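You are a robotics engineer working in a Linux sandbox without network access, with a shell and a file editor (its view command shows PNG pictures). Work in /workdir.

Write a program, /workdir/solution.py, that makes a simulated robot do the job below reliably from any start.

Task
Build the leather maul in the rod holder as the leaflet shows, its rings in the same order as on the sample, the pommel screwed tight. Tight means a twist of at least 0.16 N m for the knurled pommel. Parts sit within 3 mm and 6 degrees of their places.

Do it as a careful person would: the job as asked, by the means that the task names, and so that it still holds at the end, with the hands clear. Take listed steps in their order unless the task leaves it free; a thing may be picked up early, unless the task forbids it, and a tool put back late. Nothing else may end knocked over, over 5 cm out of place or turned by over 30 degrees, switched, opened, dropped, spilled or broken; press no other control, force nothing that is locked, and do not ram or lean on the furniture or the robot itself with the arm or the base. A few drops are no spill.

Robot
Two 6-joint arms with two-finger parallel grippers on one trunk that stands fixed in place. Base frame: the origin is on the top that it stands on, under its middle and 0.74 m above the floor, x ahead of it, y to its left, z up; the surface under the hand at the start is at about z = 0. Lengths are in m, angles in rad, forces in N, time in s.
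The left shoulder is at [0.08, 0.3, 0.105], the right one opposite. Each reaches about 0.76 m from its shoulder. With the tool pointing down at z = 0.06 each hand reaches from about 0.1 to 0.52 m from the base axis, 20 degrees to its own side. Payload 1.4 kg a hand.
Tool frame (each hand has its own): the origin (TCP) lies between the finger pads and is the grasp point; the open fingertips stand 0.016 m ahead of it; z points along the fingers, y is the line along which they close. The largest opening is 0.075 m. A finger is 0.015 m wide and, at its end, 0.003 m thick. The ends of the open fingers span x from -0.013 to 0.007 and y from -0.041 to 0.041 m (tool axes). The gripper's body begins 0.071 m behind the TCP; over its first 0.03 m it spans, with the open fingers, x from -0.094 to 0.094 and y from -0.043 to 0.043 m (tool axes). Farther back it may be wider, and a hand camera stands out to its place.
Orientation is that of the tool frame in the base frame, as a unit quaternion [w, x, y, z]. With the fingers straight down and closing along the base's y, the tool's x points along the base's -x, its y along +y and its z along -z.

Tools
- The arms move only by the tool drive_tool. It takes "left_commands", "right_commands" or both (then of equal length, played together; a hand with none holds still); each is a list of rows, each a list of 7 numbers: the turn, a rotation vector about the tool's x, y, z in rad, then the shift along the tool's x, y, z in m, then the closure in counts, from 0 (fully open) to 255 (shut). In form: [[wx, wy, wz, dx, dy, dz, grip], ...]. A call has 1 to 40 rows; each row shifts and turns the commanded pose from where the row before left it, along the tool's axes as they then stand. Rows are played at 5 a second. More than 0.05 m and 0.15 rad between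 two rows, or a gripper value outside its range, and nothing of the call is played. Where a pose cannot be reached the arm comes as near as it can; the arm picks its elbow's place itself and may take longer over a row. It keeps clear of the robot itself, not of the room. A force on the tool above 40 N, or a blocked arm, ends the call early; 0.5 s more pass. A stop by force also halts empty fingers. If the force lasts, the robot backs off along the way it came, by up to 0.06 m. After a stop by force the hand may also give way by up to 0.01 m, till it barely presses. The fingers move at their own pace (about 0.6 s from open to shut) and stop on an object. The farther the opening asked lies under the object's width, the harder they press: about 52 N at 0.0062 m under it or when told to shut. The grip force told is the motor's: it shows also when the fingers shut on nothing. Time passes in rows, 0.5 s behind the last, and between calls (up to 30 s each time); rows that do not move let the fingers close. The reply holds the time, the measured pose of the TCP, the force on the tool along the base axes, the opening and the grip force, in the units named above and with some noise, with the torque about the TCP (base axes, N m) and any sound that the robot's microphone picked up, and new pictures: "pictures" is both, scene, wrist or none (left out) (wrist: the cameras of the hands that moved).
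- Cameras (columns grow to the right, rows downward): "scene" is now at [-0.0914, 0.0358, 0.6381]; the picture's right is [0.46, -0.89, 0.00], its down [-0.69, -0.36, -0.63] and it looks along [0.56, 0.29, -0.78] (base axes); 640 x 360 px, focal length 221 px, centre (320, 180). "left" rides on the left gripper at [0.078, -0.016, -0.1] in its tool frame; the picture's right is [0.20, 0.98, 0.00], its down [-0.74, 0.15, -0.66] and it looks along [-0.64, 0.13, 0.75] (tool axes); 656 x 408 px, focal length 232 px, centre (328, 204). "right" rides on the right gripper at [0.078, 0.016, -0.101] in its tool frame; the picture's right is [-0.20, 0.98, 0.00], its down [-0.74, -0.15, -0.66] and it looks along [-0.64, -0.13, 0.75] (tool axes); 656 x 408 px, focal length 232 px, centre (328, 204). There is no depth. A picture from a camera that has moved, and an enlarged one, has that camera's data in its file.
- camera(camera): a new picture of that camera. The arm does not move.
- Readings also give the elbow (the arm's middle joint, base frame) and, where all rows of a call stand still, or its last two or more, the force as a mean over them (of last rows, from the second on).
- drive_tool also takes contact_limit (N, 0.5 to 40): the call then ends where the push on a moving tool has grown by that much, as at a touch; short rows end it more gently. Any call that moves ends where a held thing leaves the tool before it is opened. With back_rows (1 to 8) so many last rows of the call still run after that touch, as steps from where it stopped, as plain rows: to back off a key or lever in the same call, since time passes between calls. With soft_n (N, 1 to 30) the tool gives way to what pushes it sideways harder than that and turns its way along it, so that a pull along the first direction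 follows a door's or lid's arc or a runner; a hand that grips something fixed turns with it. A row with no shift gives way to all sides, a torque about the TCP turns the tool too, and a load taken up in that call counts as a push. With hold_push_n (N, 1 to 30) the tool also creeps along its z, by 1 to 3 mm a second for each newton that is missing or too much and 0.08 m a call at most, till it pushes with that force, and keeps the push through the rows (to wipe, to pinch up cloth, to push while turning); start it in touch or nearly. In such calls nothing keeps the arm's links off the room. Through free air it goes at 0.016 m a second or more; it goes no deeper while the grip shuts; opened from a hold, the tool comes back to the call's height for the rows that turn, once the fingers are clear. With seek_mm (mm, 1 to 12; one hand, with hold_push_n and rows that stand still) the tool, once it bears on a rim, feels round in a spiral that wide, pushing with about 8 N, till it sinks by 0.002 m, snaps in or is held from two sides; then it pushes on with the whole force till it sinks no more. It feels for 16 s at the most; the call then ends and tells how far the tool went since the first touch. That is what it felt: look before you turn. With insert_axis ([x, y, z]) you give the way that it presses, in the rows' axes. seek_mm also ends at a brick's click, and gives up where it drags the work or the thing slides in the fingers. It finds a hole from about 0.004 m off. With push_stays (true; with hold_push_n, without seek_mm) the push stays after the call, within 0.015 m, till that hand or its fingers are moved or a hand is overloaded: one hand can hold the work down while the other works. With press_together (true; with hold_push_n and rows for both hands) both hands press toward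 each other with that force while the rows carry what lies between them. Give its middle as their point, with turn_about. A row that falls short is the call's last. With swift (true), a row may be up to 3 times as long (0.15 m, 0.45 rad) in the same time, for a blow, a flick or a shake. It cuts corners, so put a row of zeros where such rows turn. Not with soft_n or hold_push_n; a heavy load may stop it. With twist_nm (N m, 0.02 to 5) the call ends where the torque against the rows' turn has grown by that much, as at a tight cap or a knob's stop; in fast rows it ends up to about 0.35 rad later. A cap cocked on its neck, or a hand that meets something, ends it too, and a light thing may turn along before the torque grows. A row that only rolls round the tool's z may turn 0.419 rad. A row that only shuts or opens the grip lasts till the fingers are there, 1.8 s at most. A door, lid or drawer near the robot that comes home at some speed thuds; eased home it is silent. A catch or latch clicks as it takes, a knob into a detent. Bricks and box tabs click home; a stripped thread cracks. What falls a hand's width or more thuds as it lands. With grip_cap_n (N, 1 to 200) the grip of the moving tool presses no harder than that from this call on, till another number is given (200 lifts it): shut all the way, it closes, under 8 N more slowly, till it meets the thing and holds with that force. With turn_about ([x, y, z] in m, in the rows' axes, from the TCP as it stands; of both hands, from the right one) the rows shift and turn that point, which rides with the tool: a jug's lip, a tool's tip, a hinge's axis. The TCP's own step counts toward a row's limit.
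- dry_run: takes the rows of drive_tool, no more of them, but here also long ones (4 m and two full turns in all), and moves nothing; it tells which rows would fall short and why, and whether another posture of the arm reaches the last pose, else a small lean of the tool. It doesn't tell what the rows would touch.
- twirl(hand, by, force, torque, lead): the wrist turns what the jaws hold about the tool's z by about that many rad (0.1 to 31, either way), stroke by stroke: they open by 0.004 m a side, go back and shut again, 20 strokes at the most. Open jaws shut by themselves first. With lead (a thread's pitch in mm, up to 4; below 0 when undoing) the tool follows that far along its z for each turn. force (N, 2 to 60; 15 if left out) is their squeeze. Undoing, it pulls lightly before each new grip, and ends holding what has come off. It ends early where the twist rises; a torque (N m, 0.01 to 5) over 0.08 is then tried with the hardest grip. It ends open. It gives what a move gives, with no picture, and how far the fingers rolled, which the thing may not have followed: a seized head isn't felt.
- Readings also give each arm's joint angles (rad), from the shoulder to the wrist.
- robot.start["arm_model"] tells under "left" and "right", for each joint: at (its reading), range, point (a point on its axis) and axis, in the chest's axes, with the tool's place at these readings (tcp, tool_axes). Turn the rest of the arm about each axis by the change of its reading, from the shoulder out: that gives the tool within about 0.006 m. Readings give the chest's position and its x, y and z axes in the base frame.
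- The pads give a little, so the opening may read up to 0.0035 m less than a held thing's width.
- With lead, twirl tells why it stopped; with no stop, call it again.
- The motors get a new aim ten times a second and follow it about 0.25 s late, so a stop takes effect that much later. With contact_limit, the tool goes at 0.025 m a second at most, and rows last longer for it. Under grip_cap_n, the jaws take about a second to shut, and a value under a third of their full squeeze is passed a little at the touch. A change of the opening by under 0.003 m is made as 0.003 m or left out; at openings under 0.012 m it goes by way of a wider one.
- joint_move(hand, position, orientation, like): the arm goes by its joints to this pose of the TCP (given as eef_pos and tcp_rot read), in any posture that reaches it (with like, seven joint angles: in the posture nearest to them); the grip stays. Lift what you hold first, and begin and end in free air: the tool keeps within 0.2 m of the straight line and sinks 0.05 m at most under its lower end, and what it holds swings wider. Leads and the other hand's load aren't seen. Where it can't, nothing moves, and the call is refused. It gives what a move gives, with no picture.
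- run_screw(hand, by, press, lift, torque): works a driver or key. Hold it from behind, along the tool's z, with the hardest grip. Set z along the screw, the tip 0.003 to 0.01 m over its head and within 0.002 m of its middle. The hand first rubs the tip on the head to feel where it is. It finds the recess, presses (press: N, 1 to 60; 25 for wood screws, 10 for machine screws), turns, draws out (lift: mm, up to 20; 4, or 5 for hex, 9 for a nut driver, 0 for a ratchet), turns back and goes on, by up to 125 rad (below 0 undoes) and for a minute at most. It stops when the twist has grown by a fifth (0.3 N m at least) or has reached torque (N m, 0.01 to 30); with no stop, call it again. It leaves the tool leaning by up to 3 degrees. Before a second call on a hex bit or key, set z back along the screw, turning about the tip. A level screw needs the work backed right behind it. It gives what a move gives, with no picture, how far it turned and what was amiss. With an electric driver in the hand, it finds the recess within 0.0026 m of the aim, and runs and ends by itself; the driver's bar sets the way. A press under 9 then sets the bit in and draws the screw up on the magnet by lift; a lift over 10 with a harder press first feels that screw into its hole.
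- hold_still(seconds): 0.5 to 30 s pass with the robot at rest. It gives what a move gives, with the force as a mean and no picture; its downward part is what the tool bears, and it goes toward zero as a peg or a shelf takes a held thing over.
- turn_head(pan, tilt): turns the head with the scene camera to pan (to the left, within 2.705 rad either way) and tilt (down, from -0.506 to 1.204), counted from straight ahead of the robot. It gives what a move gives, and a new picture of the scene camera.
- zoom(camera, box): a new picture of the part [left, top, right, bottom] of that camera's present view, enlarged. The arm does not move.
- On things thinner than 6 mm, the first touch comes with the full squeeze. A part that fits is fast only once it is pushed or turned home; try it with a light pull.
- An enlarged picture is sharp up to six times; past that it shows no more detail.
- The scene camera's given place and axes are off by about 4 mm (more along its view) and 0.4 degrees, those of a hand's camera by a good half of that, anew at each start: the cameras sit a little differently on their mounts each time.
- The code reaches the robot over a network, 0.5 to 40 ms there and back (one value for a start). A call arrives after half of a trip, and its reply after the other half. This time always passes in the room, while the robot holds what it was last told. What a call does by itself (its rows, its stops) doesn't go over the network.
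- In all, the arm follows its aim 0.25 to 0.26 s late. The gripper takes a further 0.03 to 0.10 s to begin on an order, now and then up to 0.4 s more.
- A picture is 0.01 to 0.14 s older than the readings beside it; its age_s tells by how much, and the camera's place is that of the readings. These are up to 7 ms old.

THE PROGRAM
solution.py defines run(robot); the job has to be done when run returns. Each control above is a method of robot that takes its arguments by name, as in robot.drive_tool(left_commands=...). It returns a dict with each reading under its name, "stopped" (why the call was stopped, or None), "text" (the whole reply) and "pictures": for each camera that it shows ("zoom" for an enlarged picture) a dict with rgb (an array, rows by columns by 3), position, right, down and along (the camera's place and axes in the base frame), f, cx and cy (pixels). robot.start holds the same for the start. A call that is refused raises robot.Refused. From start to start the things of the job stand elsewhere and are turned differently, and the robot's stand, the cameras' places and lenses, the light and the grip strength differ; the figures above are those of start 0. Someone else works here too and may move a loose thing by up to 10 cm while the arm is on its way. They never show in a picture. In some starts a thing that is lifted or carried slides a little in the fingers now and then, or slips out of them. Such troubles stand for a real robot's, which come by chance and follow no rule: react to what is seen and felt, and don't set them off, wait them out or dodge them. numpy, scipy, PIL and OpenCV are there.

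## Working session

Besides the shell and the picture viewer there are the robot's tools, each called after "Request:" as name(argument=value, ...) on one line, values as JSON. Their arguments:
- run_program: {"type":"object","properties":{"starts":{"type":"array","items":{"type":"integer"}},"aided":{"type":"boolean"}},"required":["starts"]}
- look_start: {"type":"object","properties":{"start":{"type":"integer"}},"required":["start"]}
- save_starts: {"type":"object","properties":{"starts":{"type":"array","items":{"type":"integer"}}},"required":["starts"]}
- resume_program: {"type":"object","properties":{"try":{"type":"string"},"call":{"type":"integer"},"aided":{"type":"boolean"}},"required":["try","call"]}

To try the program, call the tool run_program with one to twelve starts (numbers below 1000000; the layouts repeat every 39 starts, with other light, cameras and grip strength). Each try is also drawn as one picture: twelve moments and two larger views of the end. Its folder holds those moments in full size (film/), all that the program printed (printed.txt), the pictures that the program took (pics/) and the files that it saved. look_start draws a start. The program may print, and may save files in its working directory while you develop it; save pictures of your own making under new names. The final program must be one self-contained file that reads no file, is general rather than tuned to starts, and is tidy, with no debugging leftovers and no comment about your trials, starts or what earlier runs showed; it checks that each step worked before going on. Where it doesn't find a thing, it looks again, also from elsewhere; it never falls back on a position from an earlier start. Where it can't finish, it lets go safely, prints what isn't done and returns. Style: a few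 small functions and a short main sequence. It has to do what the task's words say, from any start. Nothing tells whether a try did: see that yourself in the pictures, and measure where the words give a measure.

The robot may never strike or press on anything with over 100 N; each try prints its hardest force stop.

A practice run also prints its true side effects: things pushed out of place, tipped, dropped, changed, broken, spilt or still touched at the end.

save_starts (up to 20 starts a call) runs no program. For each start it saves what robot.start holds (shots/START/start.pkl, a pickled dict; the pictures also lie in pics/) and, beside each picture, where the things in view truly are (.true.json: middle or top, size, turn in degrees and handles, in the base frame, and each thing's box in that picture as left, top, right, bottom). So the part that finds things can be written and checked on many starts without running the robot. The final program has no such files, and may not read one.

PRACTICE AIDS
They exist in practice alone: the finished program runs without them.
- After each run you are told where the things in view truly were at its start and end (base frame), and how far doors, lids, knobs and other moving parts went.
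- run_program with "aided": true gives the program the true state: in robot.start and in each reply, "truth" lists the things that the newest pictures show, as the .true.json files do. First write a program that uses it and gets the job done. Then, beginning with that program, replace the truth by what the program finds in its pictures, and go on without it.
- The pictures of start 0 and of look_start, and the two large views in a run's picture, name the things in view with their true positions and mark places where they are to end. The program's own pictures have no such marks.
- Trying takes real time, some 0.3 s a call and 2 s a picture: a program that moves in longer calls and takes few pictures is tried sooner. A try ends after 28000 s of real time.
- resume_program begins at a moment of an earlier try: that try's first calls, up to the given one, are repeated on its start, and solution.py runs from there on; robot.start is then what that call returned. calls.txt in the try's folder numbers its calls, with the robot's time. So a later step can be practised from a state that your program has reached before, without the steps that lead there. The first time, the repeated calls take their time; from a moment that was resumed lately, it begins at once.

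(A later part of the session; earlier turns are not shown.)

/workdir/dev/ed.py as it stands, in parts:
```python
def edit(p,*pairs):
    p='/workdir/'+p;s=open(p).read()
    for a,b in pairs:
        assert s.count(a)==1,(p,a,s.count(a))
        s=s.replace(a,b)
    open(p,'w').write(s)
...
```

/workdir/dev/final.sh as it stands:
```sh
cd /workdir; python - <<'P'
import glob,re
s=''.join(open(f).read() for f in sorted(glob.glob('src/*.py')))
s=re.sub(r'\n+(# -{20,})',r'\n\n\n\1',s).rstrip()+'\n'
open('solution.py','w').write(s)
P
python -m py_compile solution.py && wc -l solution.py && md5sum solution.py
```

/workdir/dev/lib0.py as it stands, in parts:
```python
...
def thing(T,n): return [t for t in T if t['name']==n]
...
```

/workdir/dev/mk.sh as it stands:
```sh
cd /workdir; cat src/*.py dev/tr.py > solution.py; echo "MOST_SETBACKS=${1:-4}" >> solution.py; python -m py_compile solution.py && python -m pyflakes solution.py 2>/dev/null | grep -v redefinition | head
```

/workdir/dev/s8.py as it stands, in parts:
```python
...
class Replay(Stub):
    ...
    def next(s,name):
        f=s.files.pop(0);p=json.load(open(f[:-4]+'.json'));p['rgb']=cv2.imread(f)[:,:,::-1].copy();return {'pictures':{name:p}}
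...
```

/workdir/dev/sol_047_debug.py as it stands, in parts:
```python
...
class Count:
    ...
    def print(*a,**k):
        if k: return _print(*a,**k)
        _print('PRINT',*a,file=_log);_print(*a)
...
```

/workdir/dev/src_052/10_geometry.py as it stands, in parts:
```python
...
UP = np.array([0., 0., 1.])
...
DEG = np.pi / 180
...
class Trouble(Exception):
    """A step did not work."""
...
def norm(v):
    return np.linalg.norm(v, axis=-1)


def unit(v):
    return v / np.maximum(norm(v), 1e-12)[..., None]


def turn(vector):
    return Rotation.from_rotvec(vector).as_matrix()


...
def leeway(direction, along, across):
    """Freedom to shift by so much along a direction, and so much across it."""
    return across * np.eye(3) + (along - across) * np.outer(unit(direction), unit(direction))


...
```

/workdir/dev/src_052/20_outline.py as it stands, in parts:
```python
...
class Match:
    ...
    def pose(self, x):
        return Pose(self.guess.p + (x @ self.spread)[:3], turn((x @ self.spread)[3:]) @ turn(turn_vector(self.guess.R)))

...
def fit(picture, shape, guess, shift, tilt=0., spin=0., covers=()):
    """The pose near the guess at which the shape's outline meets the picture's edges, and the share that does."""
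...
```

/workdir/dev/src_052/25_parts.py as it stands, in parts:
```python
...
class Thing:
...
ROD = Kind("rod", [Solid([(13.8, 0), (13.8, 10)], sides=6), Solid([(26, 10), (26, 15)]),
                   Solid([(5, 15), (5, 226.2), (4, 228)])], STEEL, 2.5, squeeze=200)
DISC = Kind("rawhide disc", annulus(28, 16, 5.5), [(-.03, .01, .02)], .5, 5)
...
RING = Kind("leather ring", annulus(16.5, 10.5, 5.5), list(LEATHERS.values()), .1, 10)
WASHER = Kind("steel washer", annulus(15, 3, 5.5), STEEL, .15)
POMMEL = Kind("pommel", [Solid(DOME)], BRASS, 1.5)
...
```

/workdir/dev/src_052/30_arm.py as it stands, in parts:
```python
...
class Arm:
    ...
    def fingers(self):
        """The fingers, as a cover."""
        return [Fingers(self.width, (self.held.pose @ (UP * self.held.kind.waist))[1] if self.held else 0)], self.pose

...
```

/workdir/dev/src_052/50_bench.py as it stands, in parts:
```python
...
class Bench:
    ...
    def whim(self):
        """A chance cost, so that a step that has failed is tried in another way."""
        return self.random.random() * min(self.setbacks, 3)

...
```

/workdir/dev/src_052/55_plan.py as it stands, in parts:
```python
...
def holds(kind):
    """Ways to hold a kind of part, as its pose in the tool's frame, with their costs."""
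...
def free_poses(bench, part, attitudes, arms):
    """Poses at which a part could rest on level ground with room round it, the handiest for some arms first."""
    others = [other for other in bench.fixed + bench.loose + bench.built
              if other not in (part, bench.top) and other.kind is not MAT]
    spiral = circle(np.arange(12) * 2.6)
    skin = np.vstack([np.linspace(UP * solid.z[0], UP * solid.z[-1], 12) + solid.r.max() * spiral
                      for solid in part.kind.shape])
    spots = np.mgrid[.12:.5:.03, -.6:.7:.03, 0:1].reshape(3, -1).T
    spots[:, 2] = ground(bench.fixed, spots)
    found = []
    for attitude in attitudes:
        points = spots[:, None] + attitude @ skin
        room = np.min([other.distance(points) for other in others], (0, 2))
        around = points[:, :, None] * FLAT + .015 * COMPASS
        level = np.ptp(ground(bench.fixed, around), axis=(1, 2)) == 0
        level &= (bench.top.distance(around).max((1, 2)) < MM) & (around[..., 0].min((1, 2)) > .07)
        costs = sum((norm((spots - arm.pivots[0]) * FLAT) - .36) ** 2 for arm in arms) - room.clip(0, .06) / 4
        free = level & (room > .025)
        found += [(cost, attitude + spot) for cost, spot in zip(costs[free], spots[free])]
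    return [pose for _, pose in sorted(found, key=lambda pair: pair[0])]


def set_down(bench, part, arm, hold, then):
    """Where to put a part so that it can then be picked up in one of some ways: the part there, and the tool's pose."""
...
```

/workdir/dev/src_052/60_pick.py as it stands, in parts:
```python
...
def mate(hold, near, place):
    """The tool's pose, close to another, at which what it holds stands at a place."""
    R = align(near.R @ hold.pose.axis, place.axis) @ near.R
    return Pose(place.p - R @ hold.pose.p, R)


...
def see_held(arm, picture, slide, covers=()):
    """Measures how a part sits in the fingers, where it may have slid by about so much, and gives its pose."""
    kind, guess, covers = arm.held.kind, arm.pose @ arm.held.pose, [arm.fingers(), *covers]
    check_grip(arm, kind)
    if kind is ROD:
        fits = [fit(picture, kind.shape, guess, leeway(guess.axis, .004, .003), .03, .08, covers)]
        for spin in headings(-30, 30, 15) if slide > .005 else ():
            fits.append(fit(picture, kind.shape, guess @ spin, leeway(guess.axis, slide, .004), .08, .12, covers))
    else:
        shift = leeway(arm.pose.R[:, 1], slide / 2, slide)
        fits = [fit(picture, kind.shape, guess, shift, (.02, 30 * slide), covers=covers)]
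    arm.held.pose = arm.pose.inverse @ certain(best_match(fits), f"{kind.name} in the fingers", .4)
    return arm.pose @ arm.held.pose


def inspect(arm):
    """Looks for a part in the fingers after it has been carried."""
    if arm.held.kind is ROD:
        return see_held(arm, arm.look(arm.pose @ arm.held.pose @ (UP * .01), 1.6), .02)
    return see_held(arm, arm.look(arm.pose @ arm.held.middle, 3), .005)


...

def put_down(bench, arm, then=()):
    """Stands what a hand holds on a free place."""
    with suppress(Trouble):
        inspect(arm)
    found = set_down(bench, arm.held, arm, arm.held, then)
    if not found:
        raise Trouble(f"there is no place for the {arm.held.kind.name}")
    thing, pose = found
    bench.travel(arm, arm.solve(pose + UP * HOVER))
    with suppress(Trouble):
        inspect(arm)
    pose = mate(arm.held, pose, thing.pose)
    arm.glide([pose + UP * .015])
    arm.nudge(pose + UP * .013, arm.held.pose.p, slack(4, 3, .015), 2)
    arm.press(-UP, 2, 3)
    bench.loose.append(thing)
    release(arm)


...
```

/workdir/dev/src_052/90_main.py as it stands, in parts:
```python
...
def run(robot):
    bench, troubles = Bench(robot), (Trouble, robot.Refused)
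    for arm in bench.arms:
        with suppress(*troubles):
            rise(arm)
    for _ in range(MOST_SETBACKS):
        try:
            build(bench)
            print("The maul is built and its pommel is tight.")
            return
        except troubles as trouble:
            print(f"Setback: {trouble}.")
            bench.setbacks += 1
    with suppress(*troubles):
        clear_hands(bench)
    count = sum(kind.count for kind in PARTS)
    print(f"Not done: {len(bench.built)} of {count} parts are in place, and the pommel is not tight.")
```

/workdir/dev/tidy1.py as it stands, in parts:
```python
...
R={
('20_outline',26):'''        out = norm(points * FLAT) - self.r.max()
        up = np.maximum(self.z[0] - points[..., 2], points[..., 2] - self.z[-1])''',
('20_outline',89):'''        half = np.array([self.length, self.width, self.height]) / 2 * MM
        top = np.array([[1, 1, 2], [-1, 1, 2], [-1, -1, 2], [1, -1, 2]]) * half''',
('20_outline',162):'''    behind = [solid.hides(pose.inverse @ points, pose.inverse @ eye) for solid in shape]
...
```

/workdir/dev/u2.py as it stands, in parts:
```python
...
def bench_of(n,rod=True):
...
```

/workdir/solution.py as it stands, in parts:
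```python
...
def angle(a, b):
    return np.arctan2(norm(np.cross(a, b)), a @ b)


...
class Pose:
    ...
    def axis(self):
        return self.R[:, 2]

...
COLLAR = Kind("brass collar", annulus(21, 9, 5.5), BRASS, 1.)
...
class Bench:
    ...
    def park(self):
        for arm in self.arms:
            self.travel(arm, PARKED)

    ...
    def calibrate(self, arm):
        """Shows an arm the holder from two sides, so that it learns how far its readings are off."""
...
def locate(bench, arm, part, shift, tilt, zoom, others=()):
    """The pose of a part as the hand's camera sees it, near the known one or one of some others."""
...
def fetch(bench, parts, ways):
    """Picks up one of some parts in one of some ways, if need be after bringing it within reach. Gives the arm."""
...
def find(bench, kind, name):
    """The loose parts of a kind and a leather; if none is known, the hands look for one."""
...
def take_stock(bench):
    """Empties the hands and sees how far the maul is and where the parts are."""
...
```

```bash
cd /workdir/dev; python - <<'E'
from ed import *
edit('src/60_pick.py',
('''        shift = leeway(arm.pose.R[:, 1], slide / 2, slide)
        fits = [fit(picture, kind.shape, guess, shift, (.02, 30 * slide), covers=covers)]
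''','''        jaws = arm.pose.R[:, 1]
        fits = [fit(picture, kind.shape, guess, leeway(jaws, .001, slide), (.02, 30 * slide), covers=covers)]
        for lean in (-16, 0, 16) if fits[0][1] < (.5 if kind is POMMEL else .68) else ():
            turned = guess.turned(turn(jaws * lean * DEG), arm.pose @ arm.held.middle)
            fits.append(fit(picture, kind.shape, turned, leeway(jaws, .001, .004), (.035, .1), covers=covers))
        fits = [max(fits, key=lambda match: match[1] - 8 * norm(match[0].p - guess.p))]
'''),
('''def put_down(bench, arm, then=()):
    """Stands what a hand holds on a free place."""
    with suppress(Trouble):
        inspect(arm)
    found = set_down(bench, arm.held, arm, arm.held, then)
    if not found:
        raise Trouble(f"there is no place for the {arm.held.kind.name}")
''','''def righted(held, skew):
    """A held part as it would sit if it turned so far back toward the usual hold."""
    _, usual = next(holds(held.kind))
    return Thing(held.kind, held.pose.turned(turn(unit(np.cross(held.pose.axis, usual.pose.axis)) * skew), held.middle))


def put_down(bench, arm, then=()):
    """Stands what a hand holds on a free place; on its edge first, if it has turned too far in the fingers."""
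    with suppress(Trouble):
        inspect(arm)
    for skew in np.arange(4) * 10 * DEG:
        found = set_down(bench, arm.held, arm, righted(arm.held, skew), then)
        if found:
            break
    else:
        bench.least_gap = -.005
        raise Trouble(f"there is no place for the {arm.held.kind.name}")
'''),
('''    pose = mate(arm.held, pose, thing.pose)
''','''    pose = mate(righted(arm.held, skew), pose, thing.pose) + UP * thing.kind.radius * skew
'''))
edit('src/55_plan.py',
('''    return [pose for _, pose in sorted(found, key=lambda pair: pair[0])]
''','''    return [pose for _, pose in sorted(found, key=lambda pair: pair[0] + .004 * bench.whim())]
'''))
E
awk 'length>120' ../src/*.py; cat > s16.py <<'E'
from rp import *
import time
for n in (36,3,10,20,31,7):
  b=bench_of(n);print(n,end=' ')
  for arm in b.arms:
   for kind in (RING,DISC,WASHER,POMMEL,ROD):
    hold=next(holds(kind))[1];base=62 if kind is ROD else 35
    for lean in ((30,50,110,145) if kind is ROD else (55,66,75,-50,-60)):
      h=Thing(kind,hold.pose.turned(turn([0,(lean-base)*DEG,0]),np.zeros(3) if kind is ROD else hold.middle))
      k=next((k for k in range(4) if set_down(b,h,arm,righted(h,k*10*DEG),())),'X');print(k,end='')
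    print(end=' ')
   print('|',end=' ')
  print(flush=True)
E
time python s16.py; cat probe.py | head -30
```

```text
36 12312 12312 12312 02201 0000 | 00012 00001 00012 00001 0000 | 
3 12312 12312 12323 02212 0000 | 00012 00012 00012 00001 0000 | 
10 12312 12312 12323 02212 0000 | 00012 00012 00012 00001 0000 | 
20 12312 12312 12312 02201 0000 | 00012 00012 00012 00001 0000 | 
31 12312 12312 12312 02212 0000 | 00012 00012 00012 00001 0000 | 
7 12312 12312 12323 02212 0000 | 00012 00012 00012 00001 0000 | 
import numpy as np
def run(robot):
    def show(r,tag):
        T=r.get('truth') or []
        if isinstance(T,dict): T=T.get('things',T)
        print(tag,len(T))
        for t in T:
            s=str(t)
            if any(k in s for k in ('pommel','washer','sample')): print('   ',s[:400])
    r=robot.turn_head(pan=0.,tilt=1.);p=r['pictures']['scene'];show(r,'wide')
    d=np.array([.31,-.043,.247])-p['position'];u=p['cx']+p['f']*(d@p['right'])/(d@p['along']);v=p['cy']+p['f']*(d@p['down'])/(d@p['along'])
    show(robot.zoom(camera='scene',box=[u-16,v-12,u+16,v+6]),'zoom')
    half=np.arctan(180/p['f']);dip=np.arctan2(p['position'][2]-.225,.31-p['position'][0])
    for e in (0,.05,.1): show(robot.turn_head(pan=-.1,tilt=float(dip-half+e)),'tilt')
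real	2m45.617s
user	2m45.507s
sys	0m0.104s
```

```bash
cd /workdir; sh dev/mk.sh 1; cat >> solution.py <<'E'

_sd=set_down;_n=[0]
def set_down(*a):
    _n[0]+=1
    return _sd(*a) if _n[0]%3==0 else None
def build(bench):
    take_stock(bench)
    for arm in bench.arms: bench.calibrate(arm)
    for kind in (RING,DISC,WASHER,POMMEL,COLLAR):
        ways=[(c,arm,h) for arm in bench.arms for c,h in holds(kind) if 38<np.degrees(np.arctan2(-h.pose.axis[0],-h.pose.axis[2]))<46]
        arm=fetch(bench,find(bench,kind,None),ways)
        _n[0]=0;put_down(bench,arm);t=bench.loose[-1]
        p=locate(bench,arm,t,.006,.1,2.5);print(kind.name,'off',(p.p-t.pose.p)*1e3,'tilt',angle(p.axis,UP)/DEG)
    bench.park()
E
python -m py_compile solution.py && echo ok
```

```text
ok
```

Request:
run_program(starts=[1011])

```text
start 1011: the program ran to its end; ended at 229 s after 129 calls; force stops 0; side effects: none; picture: runs/054_start1011/film.png
truly, at the start (base frame, m): rod holder middle [0.26, 0.207, 0.016], turned -90.0 degrees; maul rod middle [0.298, 0.675, 0.016], turned -169.0 degrees; rawhide disc middle [0.035, 0.454, 0.008], turned 77.0 degrees; rawhide disc middle [0.158, 0.448, 0.014], turned 111.0 degrees; rawhide disc middle [0.204, 0.351, 0.017], turned -90.0 degrees; rawhide disc middle [0.45, 0.632, 0.008], turned 70.0 degrees; rawhide disc middle [0.279, 0.396, 0.017], turned -90.0 degrees; brass collar middle [0.401, 0.469, 0.01], turned -105.0 degrees; leather ring middle [0.161, -0.202, 0.005], turned -125.0 degrees; leather ring middle [0.364, 0.146, 0.005], turned -66.0 degrees; leather ring middle [0.266, 0.018, 0.014], turned 146.0 degrees; leather ring middle [0.165, 0.076, 0.012], turned 156.0 degrees; leather ring middle [0.429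, -0.125, 0.005], turned -56.0 degrees; leather ring middle [0.38, -0.219, 0.005], turned 97.0 degrees; leather ring middle [0.264, -0.151, 0.014], turned -60.0 degrees; leather ring middle [0.132, 0.014, 0.005], turned 164.0 degrees
truly, at the end (base frame, m): rod holder middle [0.26, 0.207, 0.016], turned -90.0 degrees; maul rod middle [0.298, 0.675, 0.016], turned -169.0 degrees; rawhide disc middle [0.158, 0.448, 0.014], turned 111.0 degrees; rawhide disc middle [0.204, 0.351, 0.017], turned -90.0 degrees; rawhide disc middle [0.45, 0.632, 0.008], turned 70.0 degrees; rawhide disc middle [0.12, 0.688, 0.008], turned 1.0 degrees; brass collar middle [0.357, 0.416, 0.014], turned -83.0 degrees; leather ring middle [0.161, -0.202, 0.005], turned -125.0 degrees; leather ring middle [0.364, 0.146, 0.005], turned -66.0 degrees; leather ring middle [0.266, 0.018, 0.014], turned 146.0 degrees; leather ring middle [0.165, 0.076, 0.012], turned 155.0 degrees; leather ring middle [0.429, -0.125, 0.005], turned -56.0 degrees; leather ring middle [0.38, -0.219, 0.005], turned 97.0 degrees; leather ring middle [0.21, 0.623, 0.005], turned 60.0 degrees; leather ring middle [0.132, 0.014, 0.005], turned 164.0 degrees; leather ring middle [0.175, -0.104, 0.014], turned -111.0 degrees
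leather ring off [-3.98  3.69 -0.9 ] tilt 1.7514768582390752
rawhide disc off [-1.7   5.61  1.73] tilt 1.89328337174604
steel washer off [ 2.14 -0.84 -2.31] tilt 0.4492408552710265
pommel off [ 0.44 -2.46 -6.19] tilt 0.39599842996459395
brass collar off [ 3.97  1.16 -2.95] tilt 0.6163317763422099
The maul is built and its pommel is tight.
```

```bash
cd /workdir; for d in runs/04[015679]_* runs/052_*; do s=$(grep -a Setback $d/printed.txt | sed 's/Setback: //' | cut -c1-75 | uniq -c | sed 's/^ *//' | tr '\n' ';'); [ -n "$s" ] && echo "$(basename $d | sed 's/start//'): $s"; done; ls -d runs/04[015679]_* runs/052_* | wc -l
```

```text
040_157: 1 the rawhide disc is not where it was.;
040_159: 1 the brass collar is not where it was.;6 the pommel does not come tight.;
040_168: 6 the pommel does not come tight.;
040_169: 1 the washer under the pommel cannot be made out.;
040_170: 1 the rawhide disc is not where it was.;1 the leather ring is not in the fingers.;5 the pommel is not where it was.;
040_172: 1 the rawhide disc is not where it was.;1 the rawhide disc is not in the fingers.;1 the pommel is not in the fingers.;1 the pommel does not come tight.;1 the pommel is not in the fingers.;2 the pommel does not come tight.;
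040_187: 3 the rod is out of reach.;1 the rod is not where it was.;1 the rod is out of reach.;1 the rod is not where it was.;1 no rod of the right kind is in sight.;
040_191: 1 stopped in row 6 (left hand): the held thing left the tool; the commanded p;1 a pose is out of reach.;5 the washer under the pommel cannot be made out.;
041_206: 1 a pose is out of reach.;1 the leather ring cannot be brought to its place in this grip.;
041_210: 1 stopped in row 5 (left hand): the held thing left the tool; the commanded p;1 the rawhide disc is not where it was.;
041_213: 1 the leather ring is not where it was.;
041_217: 1 the leather ring cannot be brought to its place in this grip.;1 stopped in row 4 (right hand): the arm was blocked; the commanded pose is n;1 the leather ring cannot be brought to its place in this grip.;1 the rod's tip from the side cannot be made out.;
041_221: 1 the rawhide disc is not where it was.;1 a pose is out of reach.;
041_225: 1 the leather ring is out of reach.;
041_226: 1 the rod is out of reach.;1 the brass collar is not where it was.;2 the brass collar is out of reach.;2 a pose is out of reach.;
045_216: 1 the rod holder cannot be made out.;
045_218: 1 a pose is out of reach.;
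045_220: 4 a pose is out of reach.;1 stopped in row 5 (left hand): the held thing left the tool; the commanded p;
046_195: 1 the leather ring is not where it was.;11 the pommel neither sinks nor comes tight.;
046_200: 1 the rod cannot be brought to its place in this grip.;1 stopped in row 5 (left hand): the held thing left the tool; the commanded p;10 the pommel neither sinks nor comes tight.;
046_224: 1 the rawhide disc is not where it was.;1 the pommel is out of reach.;1 a pose is out of reach.;9 the pommel neither sinks nor comes tight.;
046_227: 1 the rawhide disc is not in the fingers.;1 the leather ring is not where it was.;3 the pommel neither sinks nor comes tight.;
046_228: 12 the pommel neither sinks nor comes tight.;
046_229: 1 the rod cannot be brought to its place in this grip.;1 the rawhide disc is not where it was.;10 the pommel neither sinks nor comes tight.;
046_232: 1 the leather ring is not where it was.;11 the pommel neither sinks nor comes tight.;
046_233: 12 the pommel neither sinks nor comes tight.;
047_265: 1 the rod is out of reach.;
047_269: 1 the rod is out of reach.;1 the rawhide disc is not in the fingers.;1 stopped in row 6 (left hand): the held thing left the tool; the commanded p;
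047_270: 1 the rod is not where it was.;
049_1000: 1 the leather ring is not in the fingers.;1 stopped in row 4 (right hand): the held thing left the tool; the commanded ;1 the leather ring is out of reach.;
049_1001: 1 stopped in row 5 (left hand): the held thing left the tool; the commanded p;
049_1002: 1 the rawhide disc lies otherwise than it seemed.;1 stopped in row 6 (right hand): the held thing left the tool; the commanded ;
049_1004: 25 the sample cannot be made out.;
049_1005: 1 the rod does not go in.;
049_1006: 1 the rod is out of reach.;
049_1007: 1 the leather ring is not where it was.;
052_1009: 1 the rod cannot be brought to its place in this grip.;
052_1010: 1 the rawhide disc is not where it was.;
052_1011: 1 the leather ring from the side cannot be made out.;24 there is no place for the leather ring.;
052_1014: 1 the right arm has no free way.;
052_1015: 1 the leather ring is not where it was.;
56
```

```bash
cd /workdir; sh dev/final.sh; cp solution.py dev/final_v3.py; python -m pyflakes solution.py
```

```text
1926 solution.py
c1f423a60081b8e807b591c7226a0c19  solution.py
python3.13: No module named pyflakes
```

Request:
run_program(starts=[1016,1017,1018,1019,1020,1021,1022,1023])

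```text
start 1016: the program ran to its end; ended at 1210 s after 991 calls; force stops 0; side effects: none; picture: runs/055_start1016/film.png
truly, at the start (base frame, m): rod holder middle [0.31, 0.157, 0.016], turned -90.0 degrees; maul rod middle [0.404, 0.486, 0.125], turned -90.0 degrees; rawhide disc middle [0.28, 0.516, 0.017], turned 102.0 degrees; rawhide disc middle [0.288, 0.434, 0.017], turned -80.0 degrees; rawhide disc middle [0.161, -0.03, 0.008], turned -16.0 degrees; rawhide disc middle [0.493, 0.642, 0.008], turned 174.0 degrees; rawhide disc middle [0.329, 0.347, 0.017], turned -90.0 degrees; brass collar middle [0.401, 0.419, 0.014], turned 88.0 degrees; leather ring middle [0.112, -0.112, 0.005], turned -72.0 degrees; leather ring middle [0.335, 0.026, 0.014], turned 70.0 degrees; leather ring middle [0.254, -0.196, 0.014], turned 180.0 degrees; leather ring middle [0.407, 0.109, 0.005], turned 84.0 degrees; leather ring middle [0.439, 0.219, 0.005], turned 172.0 degrees; leather ring middle [0.498, -0.177, 0.005], turned 138.0 degrees; leather ring middle [0.291, -0.118, 0.014], turned -135.0 degrees; leather ring middle [0.175, -0.109, 0.005], turned 166.0 degrees
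truly, at the end (base frame, m): rod holder middle [0.31, 0.157, 0.016], turned -90.0 degrees; maul rod middle [0.31, 0.157, 0.135], turned -153.0 degrees; rawhide disc middle [0.31, 0.157, 0.077], turned -5.0 degrees; rawhide disc middle [0.31, 0.157, 0.109], turned -147.0 degrees; rawhide disc middle [0.31, 0.157, 0.061], turned 14.0 degrees; rawhide disc middle [0.31, 0.157, 0.045], turned 112.0 degrees; rawhide disc middle [0.31, 0.157, 0.093], turned -147.0 degrees; brass collar middle [0.31, 0.157, 0.121], turned 28.0 degrees; leather ring middle [0.31, 0.157, 0.204], turned 50.0 degrees; leather ring middle [0.31, 0.157, 0.141], turned 100.0 degrees; leather ring middle [0.311, 0.157, 0.152], turned -155.0 degrees; leather ring middle [0.311, 0.157, 0.193], turned 25.0 degrees; leather ring middle [0.31, 0.157, 0.172], turned -178.0 degrees; leather ring middle [0.31, 0.157, 0.183], turned -156.0 degrees; leather ring middle [0.311, 0.157, 0.162], turned -93.0 degrees; leather ring middle [0.31, 0.157, 0.225], turned -168.0 degrees
The maul is built and its pommel is tight.

start 1017: the program ran to its end; ended at 1441 s after 1076 calls; force stops 0; side effects: none; picture: runs/055_start1017/film.png
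truly, at the start (base frame, m): rod holder middle [0.31, 0.107, 0.016], turned -90.0 degrees; maul rod middle [0.563, 0.344, 0.018], turned 70.0 degrees; rawhide disc middle [0.273, 0.397, 0.017], turned -166.0 degrees; rawhide disc middle [0.432, 0.566, 0.008], turned -136.0 degrees; rawhide disc middle [0.418, -0.005, 0.017], turned -20.0 degrees; rawhide disc middle [0.321, 0.564, 0.008], turned 133.0 degrees; rawhide disc middle [0.329, 0.297, 0.017], turned -90.0 degrees; brass collar middle [0.547, 0.564, 0.005], turned -162.0 degrees; leather ring middle [0.306, -0.169, 0.014], turned -102.0 degrees; leather ring middle [0.249, -0.312, 0.005], turned -57.0 degrees; leather ring middle [0.414, -0.184, 0.014], turned 20.0 degrees; leather ring middle [0.506, -0.223, 0.005], turned -120.0 degrees; leather ring middle [0.122, 0.109, 0.005], turned 93.0 degrees; leather ring middle [0.317, -0.097, 0.014], turned 108.0 degrees; leather ring middle [0.294, 0.006, 0.012], turned 6.0 degrees; leather ring middle [0.256, -0.247, 0.014], turned -43.0 degrees
truly, at the end (base frame, m): rod holder middle [0.31, 0.107, 0.016], turned -90.0 degrees; maul rod middle [0.31, 0.107, 0.135], turned -34.0 degrees; rawhide disc middle [0.31, 0.108, 0.109], turned 92.0 degrees; rawhide disc middle [0.31, 0.107, 0.077], turned 130.0 degrees; rawhide disc middle [0.31, 0.107, 0.045], turned -63.0 degrees; rawhide disc middle [0.31, 0.107, 0.061], turned 70.0 degrees; rawhide disc middle [0.31, 0.107, 0.093], turned -117.0 degrees; brass collar middle [0.31, 0.107, 0.121], turned 133.0 degrees; leather ring middle [0.31, 0.107, 0.131], turned -92.0 degrees; leather ring middle [0.31, 0.107, 0.214], turned -27.0 degrees; leather ring middle [0.31, 0.107, 0.152], turned 48.0 degrees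; leather ring middle [0.31, 0.107, 0.193], turned -72.0 degrees; leather ring middle [0.31, 0.107, 0.183], turned 160.0 degrees; leather ring middle [0.311, 0.107, 0.172], turned 110.0 degrees; leather ring middle [0.311, 0.107, 0.162], turned -72.0 degrees; leather ring middle [0.31, 0.108, 0.225], turned -25.0 degrees
Setback: the rod cannot be brought to its place in this grip.
Setback: the rawhide disc is not where it was.
The maul is built and its pommel is tight.

start 1018: the program ran to its end; ended at 1272 s after 922 calls; force stops 0; side effects: none; picture: runs/055_start1018/film.png
truly, at the start (base frame, m): rod holder middle [0.31, 0.157, 0.016], turned -90.0 degrees; maul rod middle [0.45, 0.535, 0.114], turned -118.0 degrees; rawhide disc middle [0.118, 0.422, 0.008], turned 148.0 degrees; rawhide disc middle [0.254, 0.302, 0.017], turned -90.0 degrees; rawhide disc middle [0.39, 0.674, 0.008], turned -56.0 degrees; rawhide disc middle [0.329, 0.347, 0.017], turned -90.0 degrees; brass collar middle [0.46, 0.449, 0.009], turned 60.0 degrees; leather ring middle [0.451, 0.031, 0.014], turned -2.0 degrees; leather ring middle [0.452, -0.068, 0.014], turned 75.0 degrees; leather ring middle [0.409, 0.107, 0.005], turned -102.0 degrees; leather ring middle [0.245, -0.104, 0.014], turned -7.0 degrees; leather ring middle [0.202, 0.086, 0.005], turned 172.0 degrees; leather ring middle [0.493, -0.153, 0.005], turned 138.0 degrees; leather ring middle [0.41, -0.265, 0.005], turned 54.0 degrees; leather ring middle [0.107, -0.026, 0.005], turned -17.0 degrees; leather ring middle [0.304, -0.121, 0.014], turned 149.0 degrees
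truly, at the end (base frame, m): rod holder middle [0.31, 0.157, 0.016], turned -90.0 degrees; maul rod middle [0.31, 0.157, 0.135], turned -151.0 degrees; rawhide disc middle [0.311, 0.157, 0.109], turned -110.0 degrees; rawhide disc middle [0.31, 0.158, 0.093], turned -130.0 degrees; rawhide disc middle [0.31, 0.157, 0.077], turned -148.0 degrees; rawhide disc middle [0.309, 0.157, 0.045], turned -146.0 degrees; rawhide disc middle [0.31, 0.157, 0.061], turned -145.0 degrees; brass collar middle [0.31, 0.158, 0.121], turned 36.0 degrees; leather ring middle [0.311, 0.157, 0.152], turned -34.0 degrees; leather ring middle [0.31, 0.157, 0.141], turned 83.0 degrees; leather ring middle [0.31, 0.157, 0.225], turned -165.0 degrees; leather ring middle [0.311, 0.157, 0.162], turned 23.0 degrees; leather ring middle [0.311, 0.157, 0.172], turned 170.0 degrees; leather ring middle [0.31, 0.157, 0.183], turned 151.0 degrees; leather ring middle [0.31, 0.157, 0.193], turned 98.0 degrees; leather ring middle [0.311, 0.157, 0.204], turned 113.0 degrees
The maul is built and its pommel is tight.

start 1019: the program ran to its end; ended at 1663 s after 1318 calls; force stops 0; side effects: none; picture: runs/055_start1019/film.png
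truly, at the start (base frame, m): rod holder middle [0.26, 0.207, 0.016], turned -90.0 degrees; maul rod middle [0.258, 0.532, 0.123], turned 156.0 degrees; rawhide disc middle [0.174, 0.64, 0.008], turned -51.0 degrees; rawhide disc middle [0.134, 0.494, 0.008], turned -56.0 degrees; rawhide disc middle [0.204, 0.352, 0.017], turned -90.0 degrees; rawhide disc middle [0.412, 0.478, 0.013], turned 144.0 degrees; rawhide disc middle [0.279, 0.397, 0.017], turned -90.0 degrees; brass collar middle [0.379, 0.624, 0.005], turned -128.0 degrees; leather ring middle [0.092, 0.048, 0.005], turned 19.0 degrees; leather ring middle [0.319, -0.041, 0.014], turned 85.0 degrees; leather ring middle [0.242, -0.211, 0.005], turned 93.0 degrees; leather ring middle [0.371, 0.144, 0.005], turned 135.0 degrees; leather ring middle [0.151, -0.103, 0.005], turned -142.0 degrees; leather ring middle [0.102, 0.128, 0.005], turned 147.0 degrees; leather ring middle [0.219, 0.107, 0.012], turned -19.0 degrees; leather ring middle [0.111, -0.033, 0.005], turned 85.0 degrees
truly, at the end (base frame, m): rod holder middle [0.26, 0.207, 0.016], turned -90.0 degrees; rawhide disc middle [0.26, 0.208, 0.093], turned -138.0 degrees; rawhide disc middle [0.26, 0.207, 0.061], turned -121.0 degrees; rawhide disc middle [0.26, 0.207, 0.109], turned -81.0 degrees; rawhide disc middle [0.26, 0.208, 0.077], turned 73.0 degrees; rawhide disc middle [0.26, 0.207, 0.045], turned -109.0 degrees; brass collar middle [0.26, 0.207, 0.121], turned 89.0 degrees; leather ring middle [0.26, 0.207, 0.131], turned 163.0 degrees; leather ring middle [0.26, 0.206, 0.214], turned 112.0 degrees; leather ring middle [0.26, 0.206, 0.225], turned 102.0 degrees; leather ring middle [0.26, 0.206, 0.162], turned -171.0 degrees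; leather ring middle [0.26, 0.207, 0.172], turned -173.0 degrees; leather ring middle [0.26, 0.206, 0.183], turned 120.0 degrees; leather ring middle [0.26, 0.206, 0.193], turned 0.0 degrees; leather ring middle [0.26, 0.207, 0.152], turned 150.0 degrees; leather ring middle [0.26, 0.207, 0.141], turned -94.0 degrees
Setback: the rod does not go in.
Setback: the rawhide disc is not in the fingers.
Setback: stopped in row 7 (left hand): the held thing left the tool; the commanded pose is now the measured one.
The maul is built and its pommel is tight.

start 1020: the program ran to its end; ended at 1241 s after 1002 calls; force stops 0; side effects: none; picture: runs/055_start1020/film.png
truly, at the start (base frame, m): rod holder middle [0.31, 0.157, 0.016], turned -90.0 degrees; maul rod middle [0.418, 0.552, 0.114], turned -75.0 degrees; rawhide disc middle [0.13, 0.499, 0.008], turned 25.0 degrees; rawhide disc middle [0.254, 0.302, 0.017], turned -90.0 degrees; rawhide disc middle [0.329, 0.513, 0.017], turned -13.0 degrees; rawhide disc middle [0.329, 0.347, 0.017], turned -90.0 degrees; brass collar middle [0.469, 0.433, 0.005], turned -6.0 degrees; leather ring middle [0.444, -0.027, 0.013], turned -61.0 degrees; leather ring middle [0.448, 0.06, 0.01], turned 16.0 degrees; leather ring middle [0.22, -0.251, 0.005], turned -74.0 degrees; leather ring middle [0.149, 0.095, 0.005], turned -108.0 degrees; leather ring middle [0.119, -0.016, 0.005], turned -96.0 degrees; leather ring middle [0.329, -0.126, 0.014], turned 45.0 degrees; leather ring middle [0.194, -0.12, 0.005], turned -155.0 degrees; leather ring middle [0.468, -0.158, 0.005], turned 92.0 degrees; leather ring middle [0.299, -0.251, 0.005], turned -84.0 degrees
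truly, at the end (base frame, m): rod holder middle [0.31, 0.157, 0.016], turned -90.0 degrees; rawhide disc middle [0.31, 0.157, 0.077], turned -109.0 degrees; rawhide disc middle [0.31, 0.158, 0.109], turned 135.0 degrees; rawhide disc middle [0.31, 0.158, 0.093], turned -148.0 degrees; rawhide disc middle [0.311, 0.157, 0.045], turned -71.0 degrees; rawhide disc middle [0.31, 0.157, 0.061], turned -140.0 degrees; brass collar middle [0.31, 0.158, 0.121], turned -108.0 degrees; leather ring middle [0.31, 0.158, 0.152], turned -73.0 degrees; leather ring middle [0.31, 0.158, 0.141], turned -57.0 degrees; leather ring middle [0.31, 0.158, 0.225], turned -30.0 degrees; leather ring middle [0.31, 0.158, 0.162], turned -101.0 degrees; leather ring middle [0.31, 0.157, 0.183], turned 7.0 degrees; leather ring middle [0.31, 0.157, 0.172], turned 83.0 degrees; leather ring middle [0.31, 0.158, 0.193], turned 170.0 degrees; leather ring middle [0.31, 0.158, 0.204], turned 80.0 degrees; leather ring middle [0.31, 0.158, 0.214], turned -11.0 degrees
Setback: stopped in row 6 (left hand): the held thing left the tool; the commanded pose is now the measured one.
The maul is built and its pommel is tight.

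start 1021: the program ran to its end; ended at 1275 s after 930 calls; force stops 0; side effects: none; picture: runs/055_start1021/film.png
truly, at the start (base frame, m): rod holder middle [0.31, 0.107, 0.016], turned -90.0 degrees; maul rod middle [0.581, 0.496, 0.016], turned 104.0 degrees; rawhide disc middle [0.426, 0.351, 0.017], turned 69.0 degrees; rawhide disc middle [0.254, 0.252, 0.017], turned -90.0 degrees; rawhide disc middle [0.34, 0.514, 0.008], turned -12.0 degrees; rawhide disc middle [0.329, 0.297, 0.017], turned -90.0 degrees; brass collar middle [0.192, 0.553, 0.005], turned 6.0 degrees; leather ring middle [0.324, -0.204, 0.014], turned -165.0 degrees; leather ring middle [0.468, 0.018, 0.01], turned 3.0 degrees; leather ring middle [0.231, -0.315, 0.005], turned -127.0 degrees; leather ring middle [0.423, -0.234, 0.014], turned -37.0 degrees; leather ring middle [0.232, -0.167, 0.013], turned 75.0 degrees; leather ring middle [0.381, -0.321, 0.005], turned -58.0 degrees; leather ring middle [0.189, -0.104, 0.005], turned -141.0 degrees; leather ring middle [0.249, 0.004, 0.014], turned 11.0 degrees; leather ring middle [0.138, -0.01, 0.005], turned -157.0 degrees
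truly, at the end (base frame, m): rod holder middle [0.31, 0.107, 0.016], turned -90.0 degrees; maul rod middle [0.31, 0.107, 0.135], turned -34.0 degrees; rawhide disc middle [0.31, 0.107, 0.109], turned 136.0 degrees; rawhide disc middle [0.31, 0.107, 0.045], turned 13.0 degrees; rawhide disc middle [0.31, 0.107, 0.093], turned -77.0 degrees; rawhide disc middle [0.31, 0.107, 0.077], turned -140.0 degrees; rawhide disc middle [0.31, 0.107, 0.061], turned -140.0 degrees; brass collar middle [0.31, 0.107, 0.121], turned -104.0 degrees; leather ring middle [0.31, 0.107, 0.131], turned -156.0 degrees; leather ring middle [0.31, 0.107, 0.214], turned -76.0 degrees; leather ring middle [0.31, 0.107, 0.225], turned -102.0 degrees; leather ring middle [0.31, 0.107, 0.193], turned 51.0 degrees; leather ring middle [0.31, 0.107, 0.172], turned 177.0 degrees; leather ring middle [0.31, 0.107, 0.183], turned 42.0 degrees; leather ring middle [0.31, 0.106, 0.162], turned -128.0 degrees; leather ring middle [0.31, 0.107, 0.204], turned 35.0 degrees
The maul is built and its pommel is tight.

start 1022: the program ran to its end; ended at 1309 s after 984 calls; force stops 0; side effects: none; picture: runs/055_start1022/film.png
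truly, at the start (base frame, m): rod holder middle [0.31, 0.057, 0.016], turned -90.0 degrees; maul rod middle [0.389, 0.483, 0.114], turned 26.0 degrees; rawhide disc middle [0.296, 0.393, 0.017], turned -149.0 degrees; rawhide disc middle [0.195, 0.359, 0.013], turned -15.0 degrees; rawhide disc middle [0.254, 0.202, 0.017], turned -90.0 degrees; rawhide disc middle [0.547, 0.499, 0.008], turned 161.0 degrees; rawhide disc middle [0.329, 0.247, 0.017], turned -90.0 degrees; brass collar middle [0.483, 0.283, 0.005], turned -171.0 degrees; leather ring middle [0.169, -0.031, 0.005], turned 9.0 degrees; leather ring middle [0.352, -0.354, 0.005], turned -32.0 degrees; leather ring middle [0.269, -0.353, 0.005], turned -110.0 degrees; leather ring middle [0.431, -0.045, 0.014], turned 174.0 degrees; leather ring middle [0.289, -0.194, 0.014], turned 89.0 degrees; leather ring middle [0.278, -0.128, 0.014], turned 174.0 degrees; leather ring middle [0.256, -0.253, 0.014], turned -110.0 degrees; leather ring middle [0.182, -0.199, 0.005], turned 166.0 degrees
truly, at the end (base frame, m): rod holder middle [0.31, 0.057, 0.016], turned -90.0 degrees; maul rod middle [0.31, 0.057, 0.135], turned -31.0 degrees; rawhide disc middle [0.31, 0.057, 0.077], turned 117.0 degrees; rawhide disc middle [0.311, 0.057, 0.109], turned -114.0 degrees; rawhide disc middle [0.31, 0.057, 0.093], turned -153.0 degrees; rawhide disc middle [0.31, 0.057, 0.045], turned 101.0 degrees; rawhide disc middle [0.31, 0.058, 0.061], turned -132.0 degrees; brass collar middle [0.311, 0.058, 0.121], turned 146.0 degrees; leather ring middle [0.31, 0.058, 0.141], turned 4.0 degrees; leather ring middle [0.31, 0.057, 0.225], turned -67.0 degrees; leather ring middle [0.31, 0.057, 0.162], turned -148.0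 degrees; leather ring middle [0.31, 0.058, 0.172], turned 109.0 degrees; leather ring middle [0.31, 0.058, 0.183], turned 146.0 degrees; leather ring middle [0.31, 0.058, 0.193], turned 7.0 degrees; leather ring middle [0.31, 0.058, 0.152], turned -169.0 degrees; leather ring middle [0.31, 0.058, 0.214], turned -62.0 degrees
The maul is built and its pommel is tight.

start 1023: the program ran to its end; ended at 1237 s after 923 calls; force stops 0; side effects: none; picture: runs/055_start1023/film.png
truly, at the start (base frame, m): rod holder middle [0.31, 0.157, 0.016], turned -90.0 degrees; maul rod middle [0.361, 0.556, 0.114], turned -163.0 degrees; rawhide disc middle [0.254, 0.482, 0.017], turned -90.0 degrees; rawhide disc middle [0.254, 0.302, 0.017], turned -90.0 degrees; rawhide disc middle [0.301, 0.659, 0.008], turned -67.0 degrees; rawhide disc middle [0.329, 0.347, 0.017], turned -90.0 degrees; brass collar middle [0.449, 0.392, 0.011], turned 128.0 degrees; leather ring middle [0.168, 0.074, 0.005], turned 142.0 degrees; leather ring middle [0.492, -0.145, 0.005], turned -43.0 degrees; leather ring middle [0.375, 0.012, 0.014], turned 69.0 degrees; leather ring middle [0.318, 0.035, 0.014], turned -5.0 degrees; leather ring middle [0.421, -0.25, 0.005], turned 120.0 degrees; leather ring middle [0.24, -0.256, 0.005], turned 156.0 degrees; leather ring middle [0.356, -0.183, 0.014], turned -11.0 degrees; leather ring middle [0.338, -0.047, 0.014], turned 141.0 degrees; leather ring middle [0.313, -0.262, 0.005], turned 179.0 degrees
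truly, at the end (base frame, m): rod holder middle [0.31, 0.157, 0.016], turned -90.0 degrees; maul rod middle [0.31, 0.157, 0.135], turned -154.0 degrees; rawhide disc middle [0.31, 0.158, 0.077], turned 175.0 degrees; rawhide disc middle [0.31, 0.157, 0.109], turned -57.0 degrees; rawhide disc middle [0.31, 0.157, 0.093], turned -168.0 degrees; rawhide disc middle [0.31, 0.157, 0.045], turned -151.0 degrees; rawhide disc middle [0.309, 0.157, 0.061], turned -125.0 degrees; brass collar middle [0.31, 0.157, 0.121], turned 50.0 degrees; leather ring middle [0.31, 0.157, 0.204], turned -161.0 degrees; leather ring middle [0.31, 0.157, 0.214], turned -20.0 degrees; leather ring middle [0.31, 0.158, 0.131], turned 68.0 degrees; leather ring middle [0.309, 0.157, 0.193], turned -9.0 degrees; leather ring middle [0.31, 0.157, 0.183], turned 134.0 degrees; leather ring middle [0.31, 0.157, 0.172], turned -178.0 degrees; leather ring middle [0.309, 0.157, 0.162], turned 14.0 degrees; leather ring middle [0.31, 0.157, 0.152], turned 157.0 degrees
The maul is built and its pommel is tight.
```

```bash
cd /workdir/dev; cat chk.py; python chk.py 55 && ls -la /tmp/chk55.png
```

```text
# final check montage for a run: upper rings, lower rings, pommel down, end frame. python chk.py 49
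import sys,glob,json,os,cv2,numpy as np
cols=[];J=lambda f:json.load(open(f[:-4]+'.json'));g=lambda im:np.clip(im*(200/np.percentile(im,90)),0,255).astype('u1')
for d in sorted(glob.glob('/workdir/runs/%03d_*'%int(sys.argv[1]))):
    F=sorted(glob.glob(d+'/pics/*zoom.png'),key=lambda f:int(os.path.basename(f).split('_')[0]));f0=J(d+'/pics/000_scene.png')['f']
    S=[f for f in F if J(f)['position'][2]>.55 and J(f)['position'][0]<0 and J(f)['f']>5.8*f0];rows=[]
    if len(S)<9: continue
    for f in(S[-2],S[-8]):
        a=g(cv2.imread(f));h,w=a.shape[:2];rows.append(cv2.resize(a[h//2-50:,w//2-130:w//2+130],(180,160),interpolation=cv2.INTER_AREA))
    b=g(cv2.imread(F[-1]));h,w=b.shape[:2];rows.append(cv2.resize(b[:,w//2-h//2:w//2+h//2][::-1,::-1],(180,180),interpolation=cv2.INTER_AREA))
    e=cv2.imread(sorted(glob.glob(d+'/film/*.png'))[-1]);rows.append(cv2.resize(g(e)[40:290,130:430],(180,150),interpolation=cv2.INTER_AREA))
    c=np.vstack(rows);cv2.putText(c,d.split('start')[1],(115,18),0,.6,(0,0,255),2);cols.append(c)
cv2.imwrite('/tmp/chk%s.png'%sys.argv[1],np.hstack(cols))
-rw-r--r-- 1 agent agent 1411972 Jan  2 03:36 /tmp/chk55.png
```

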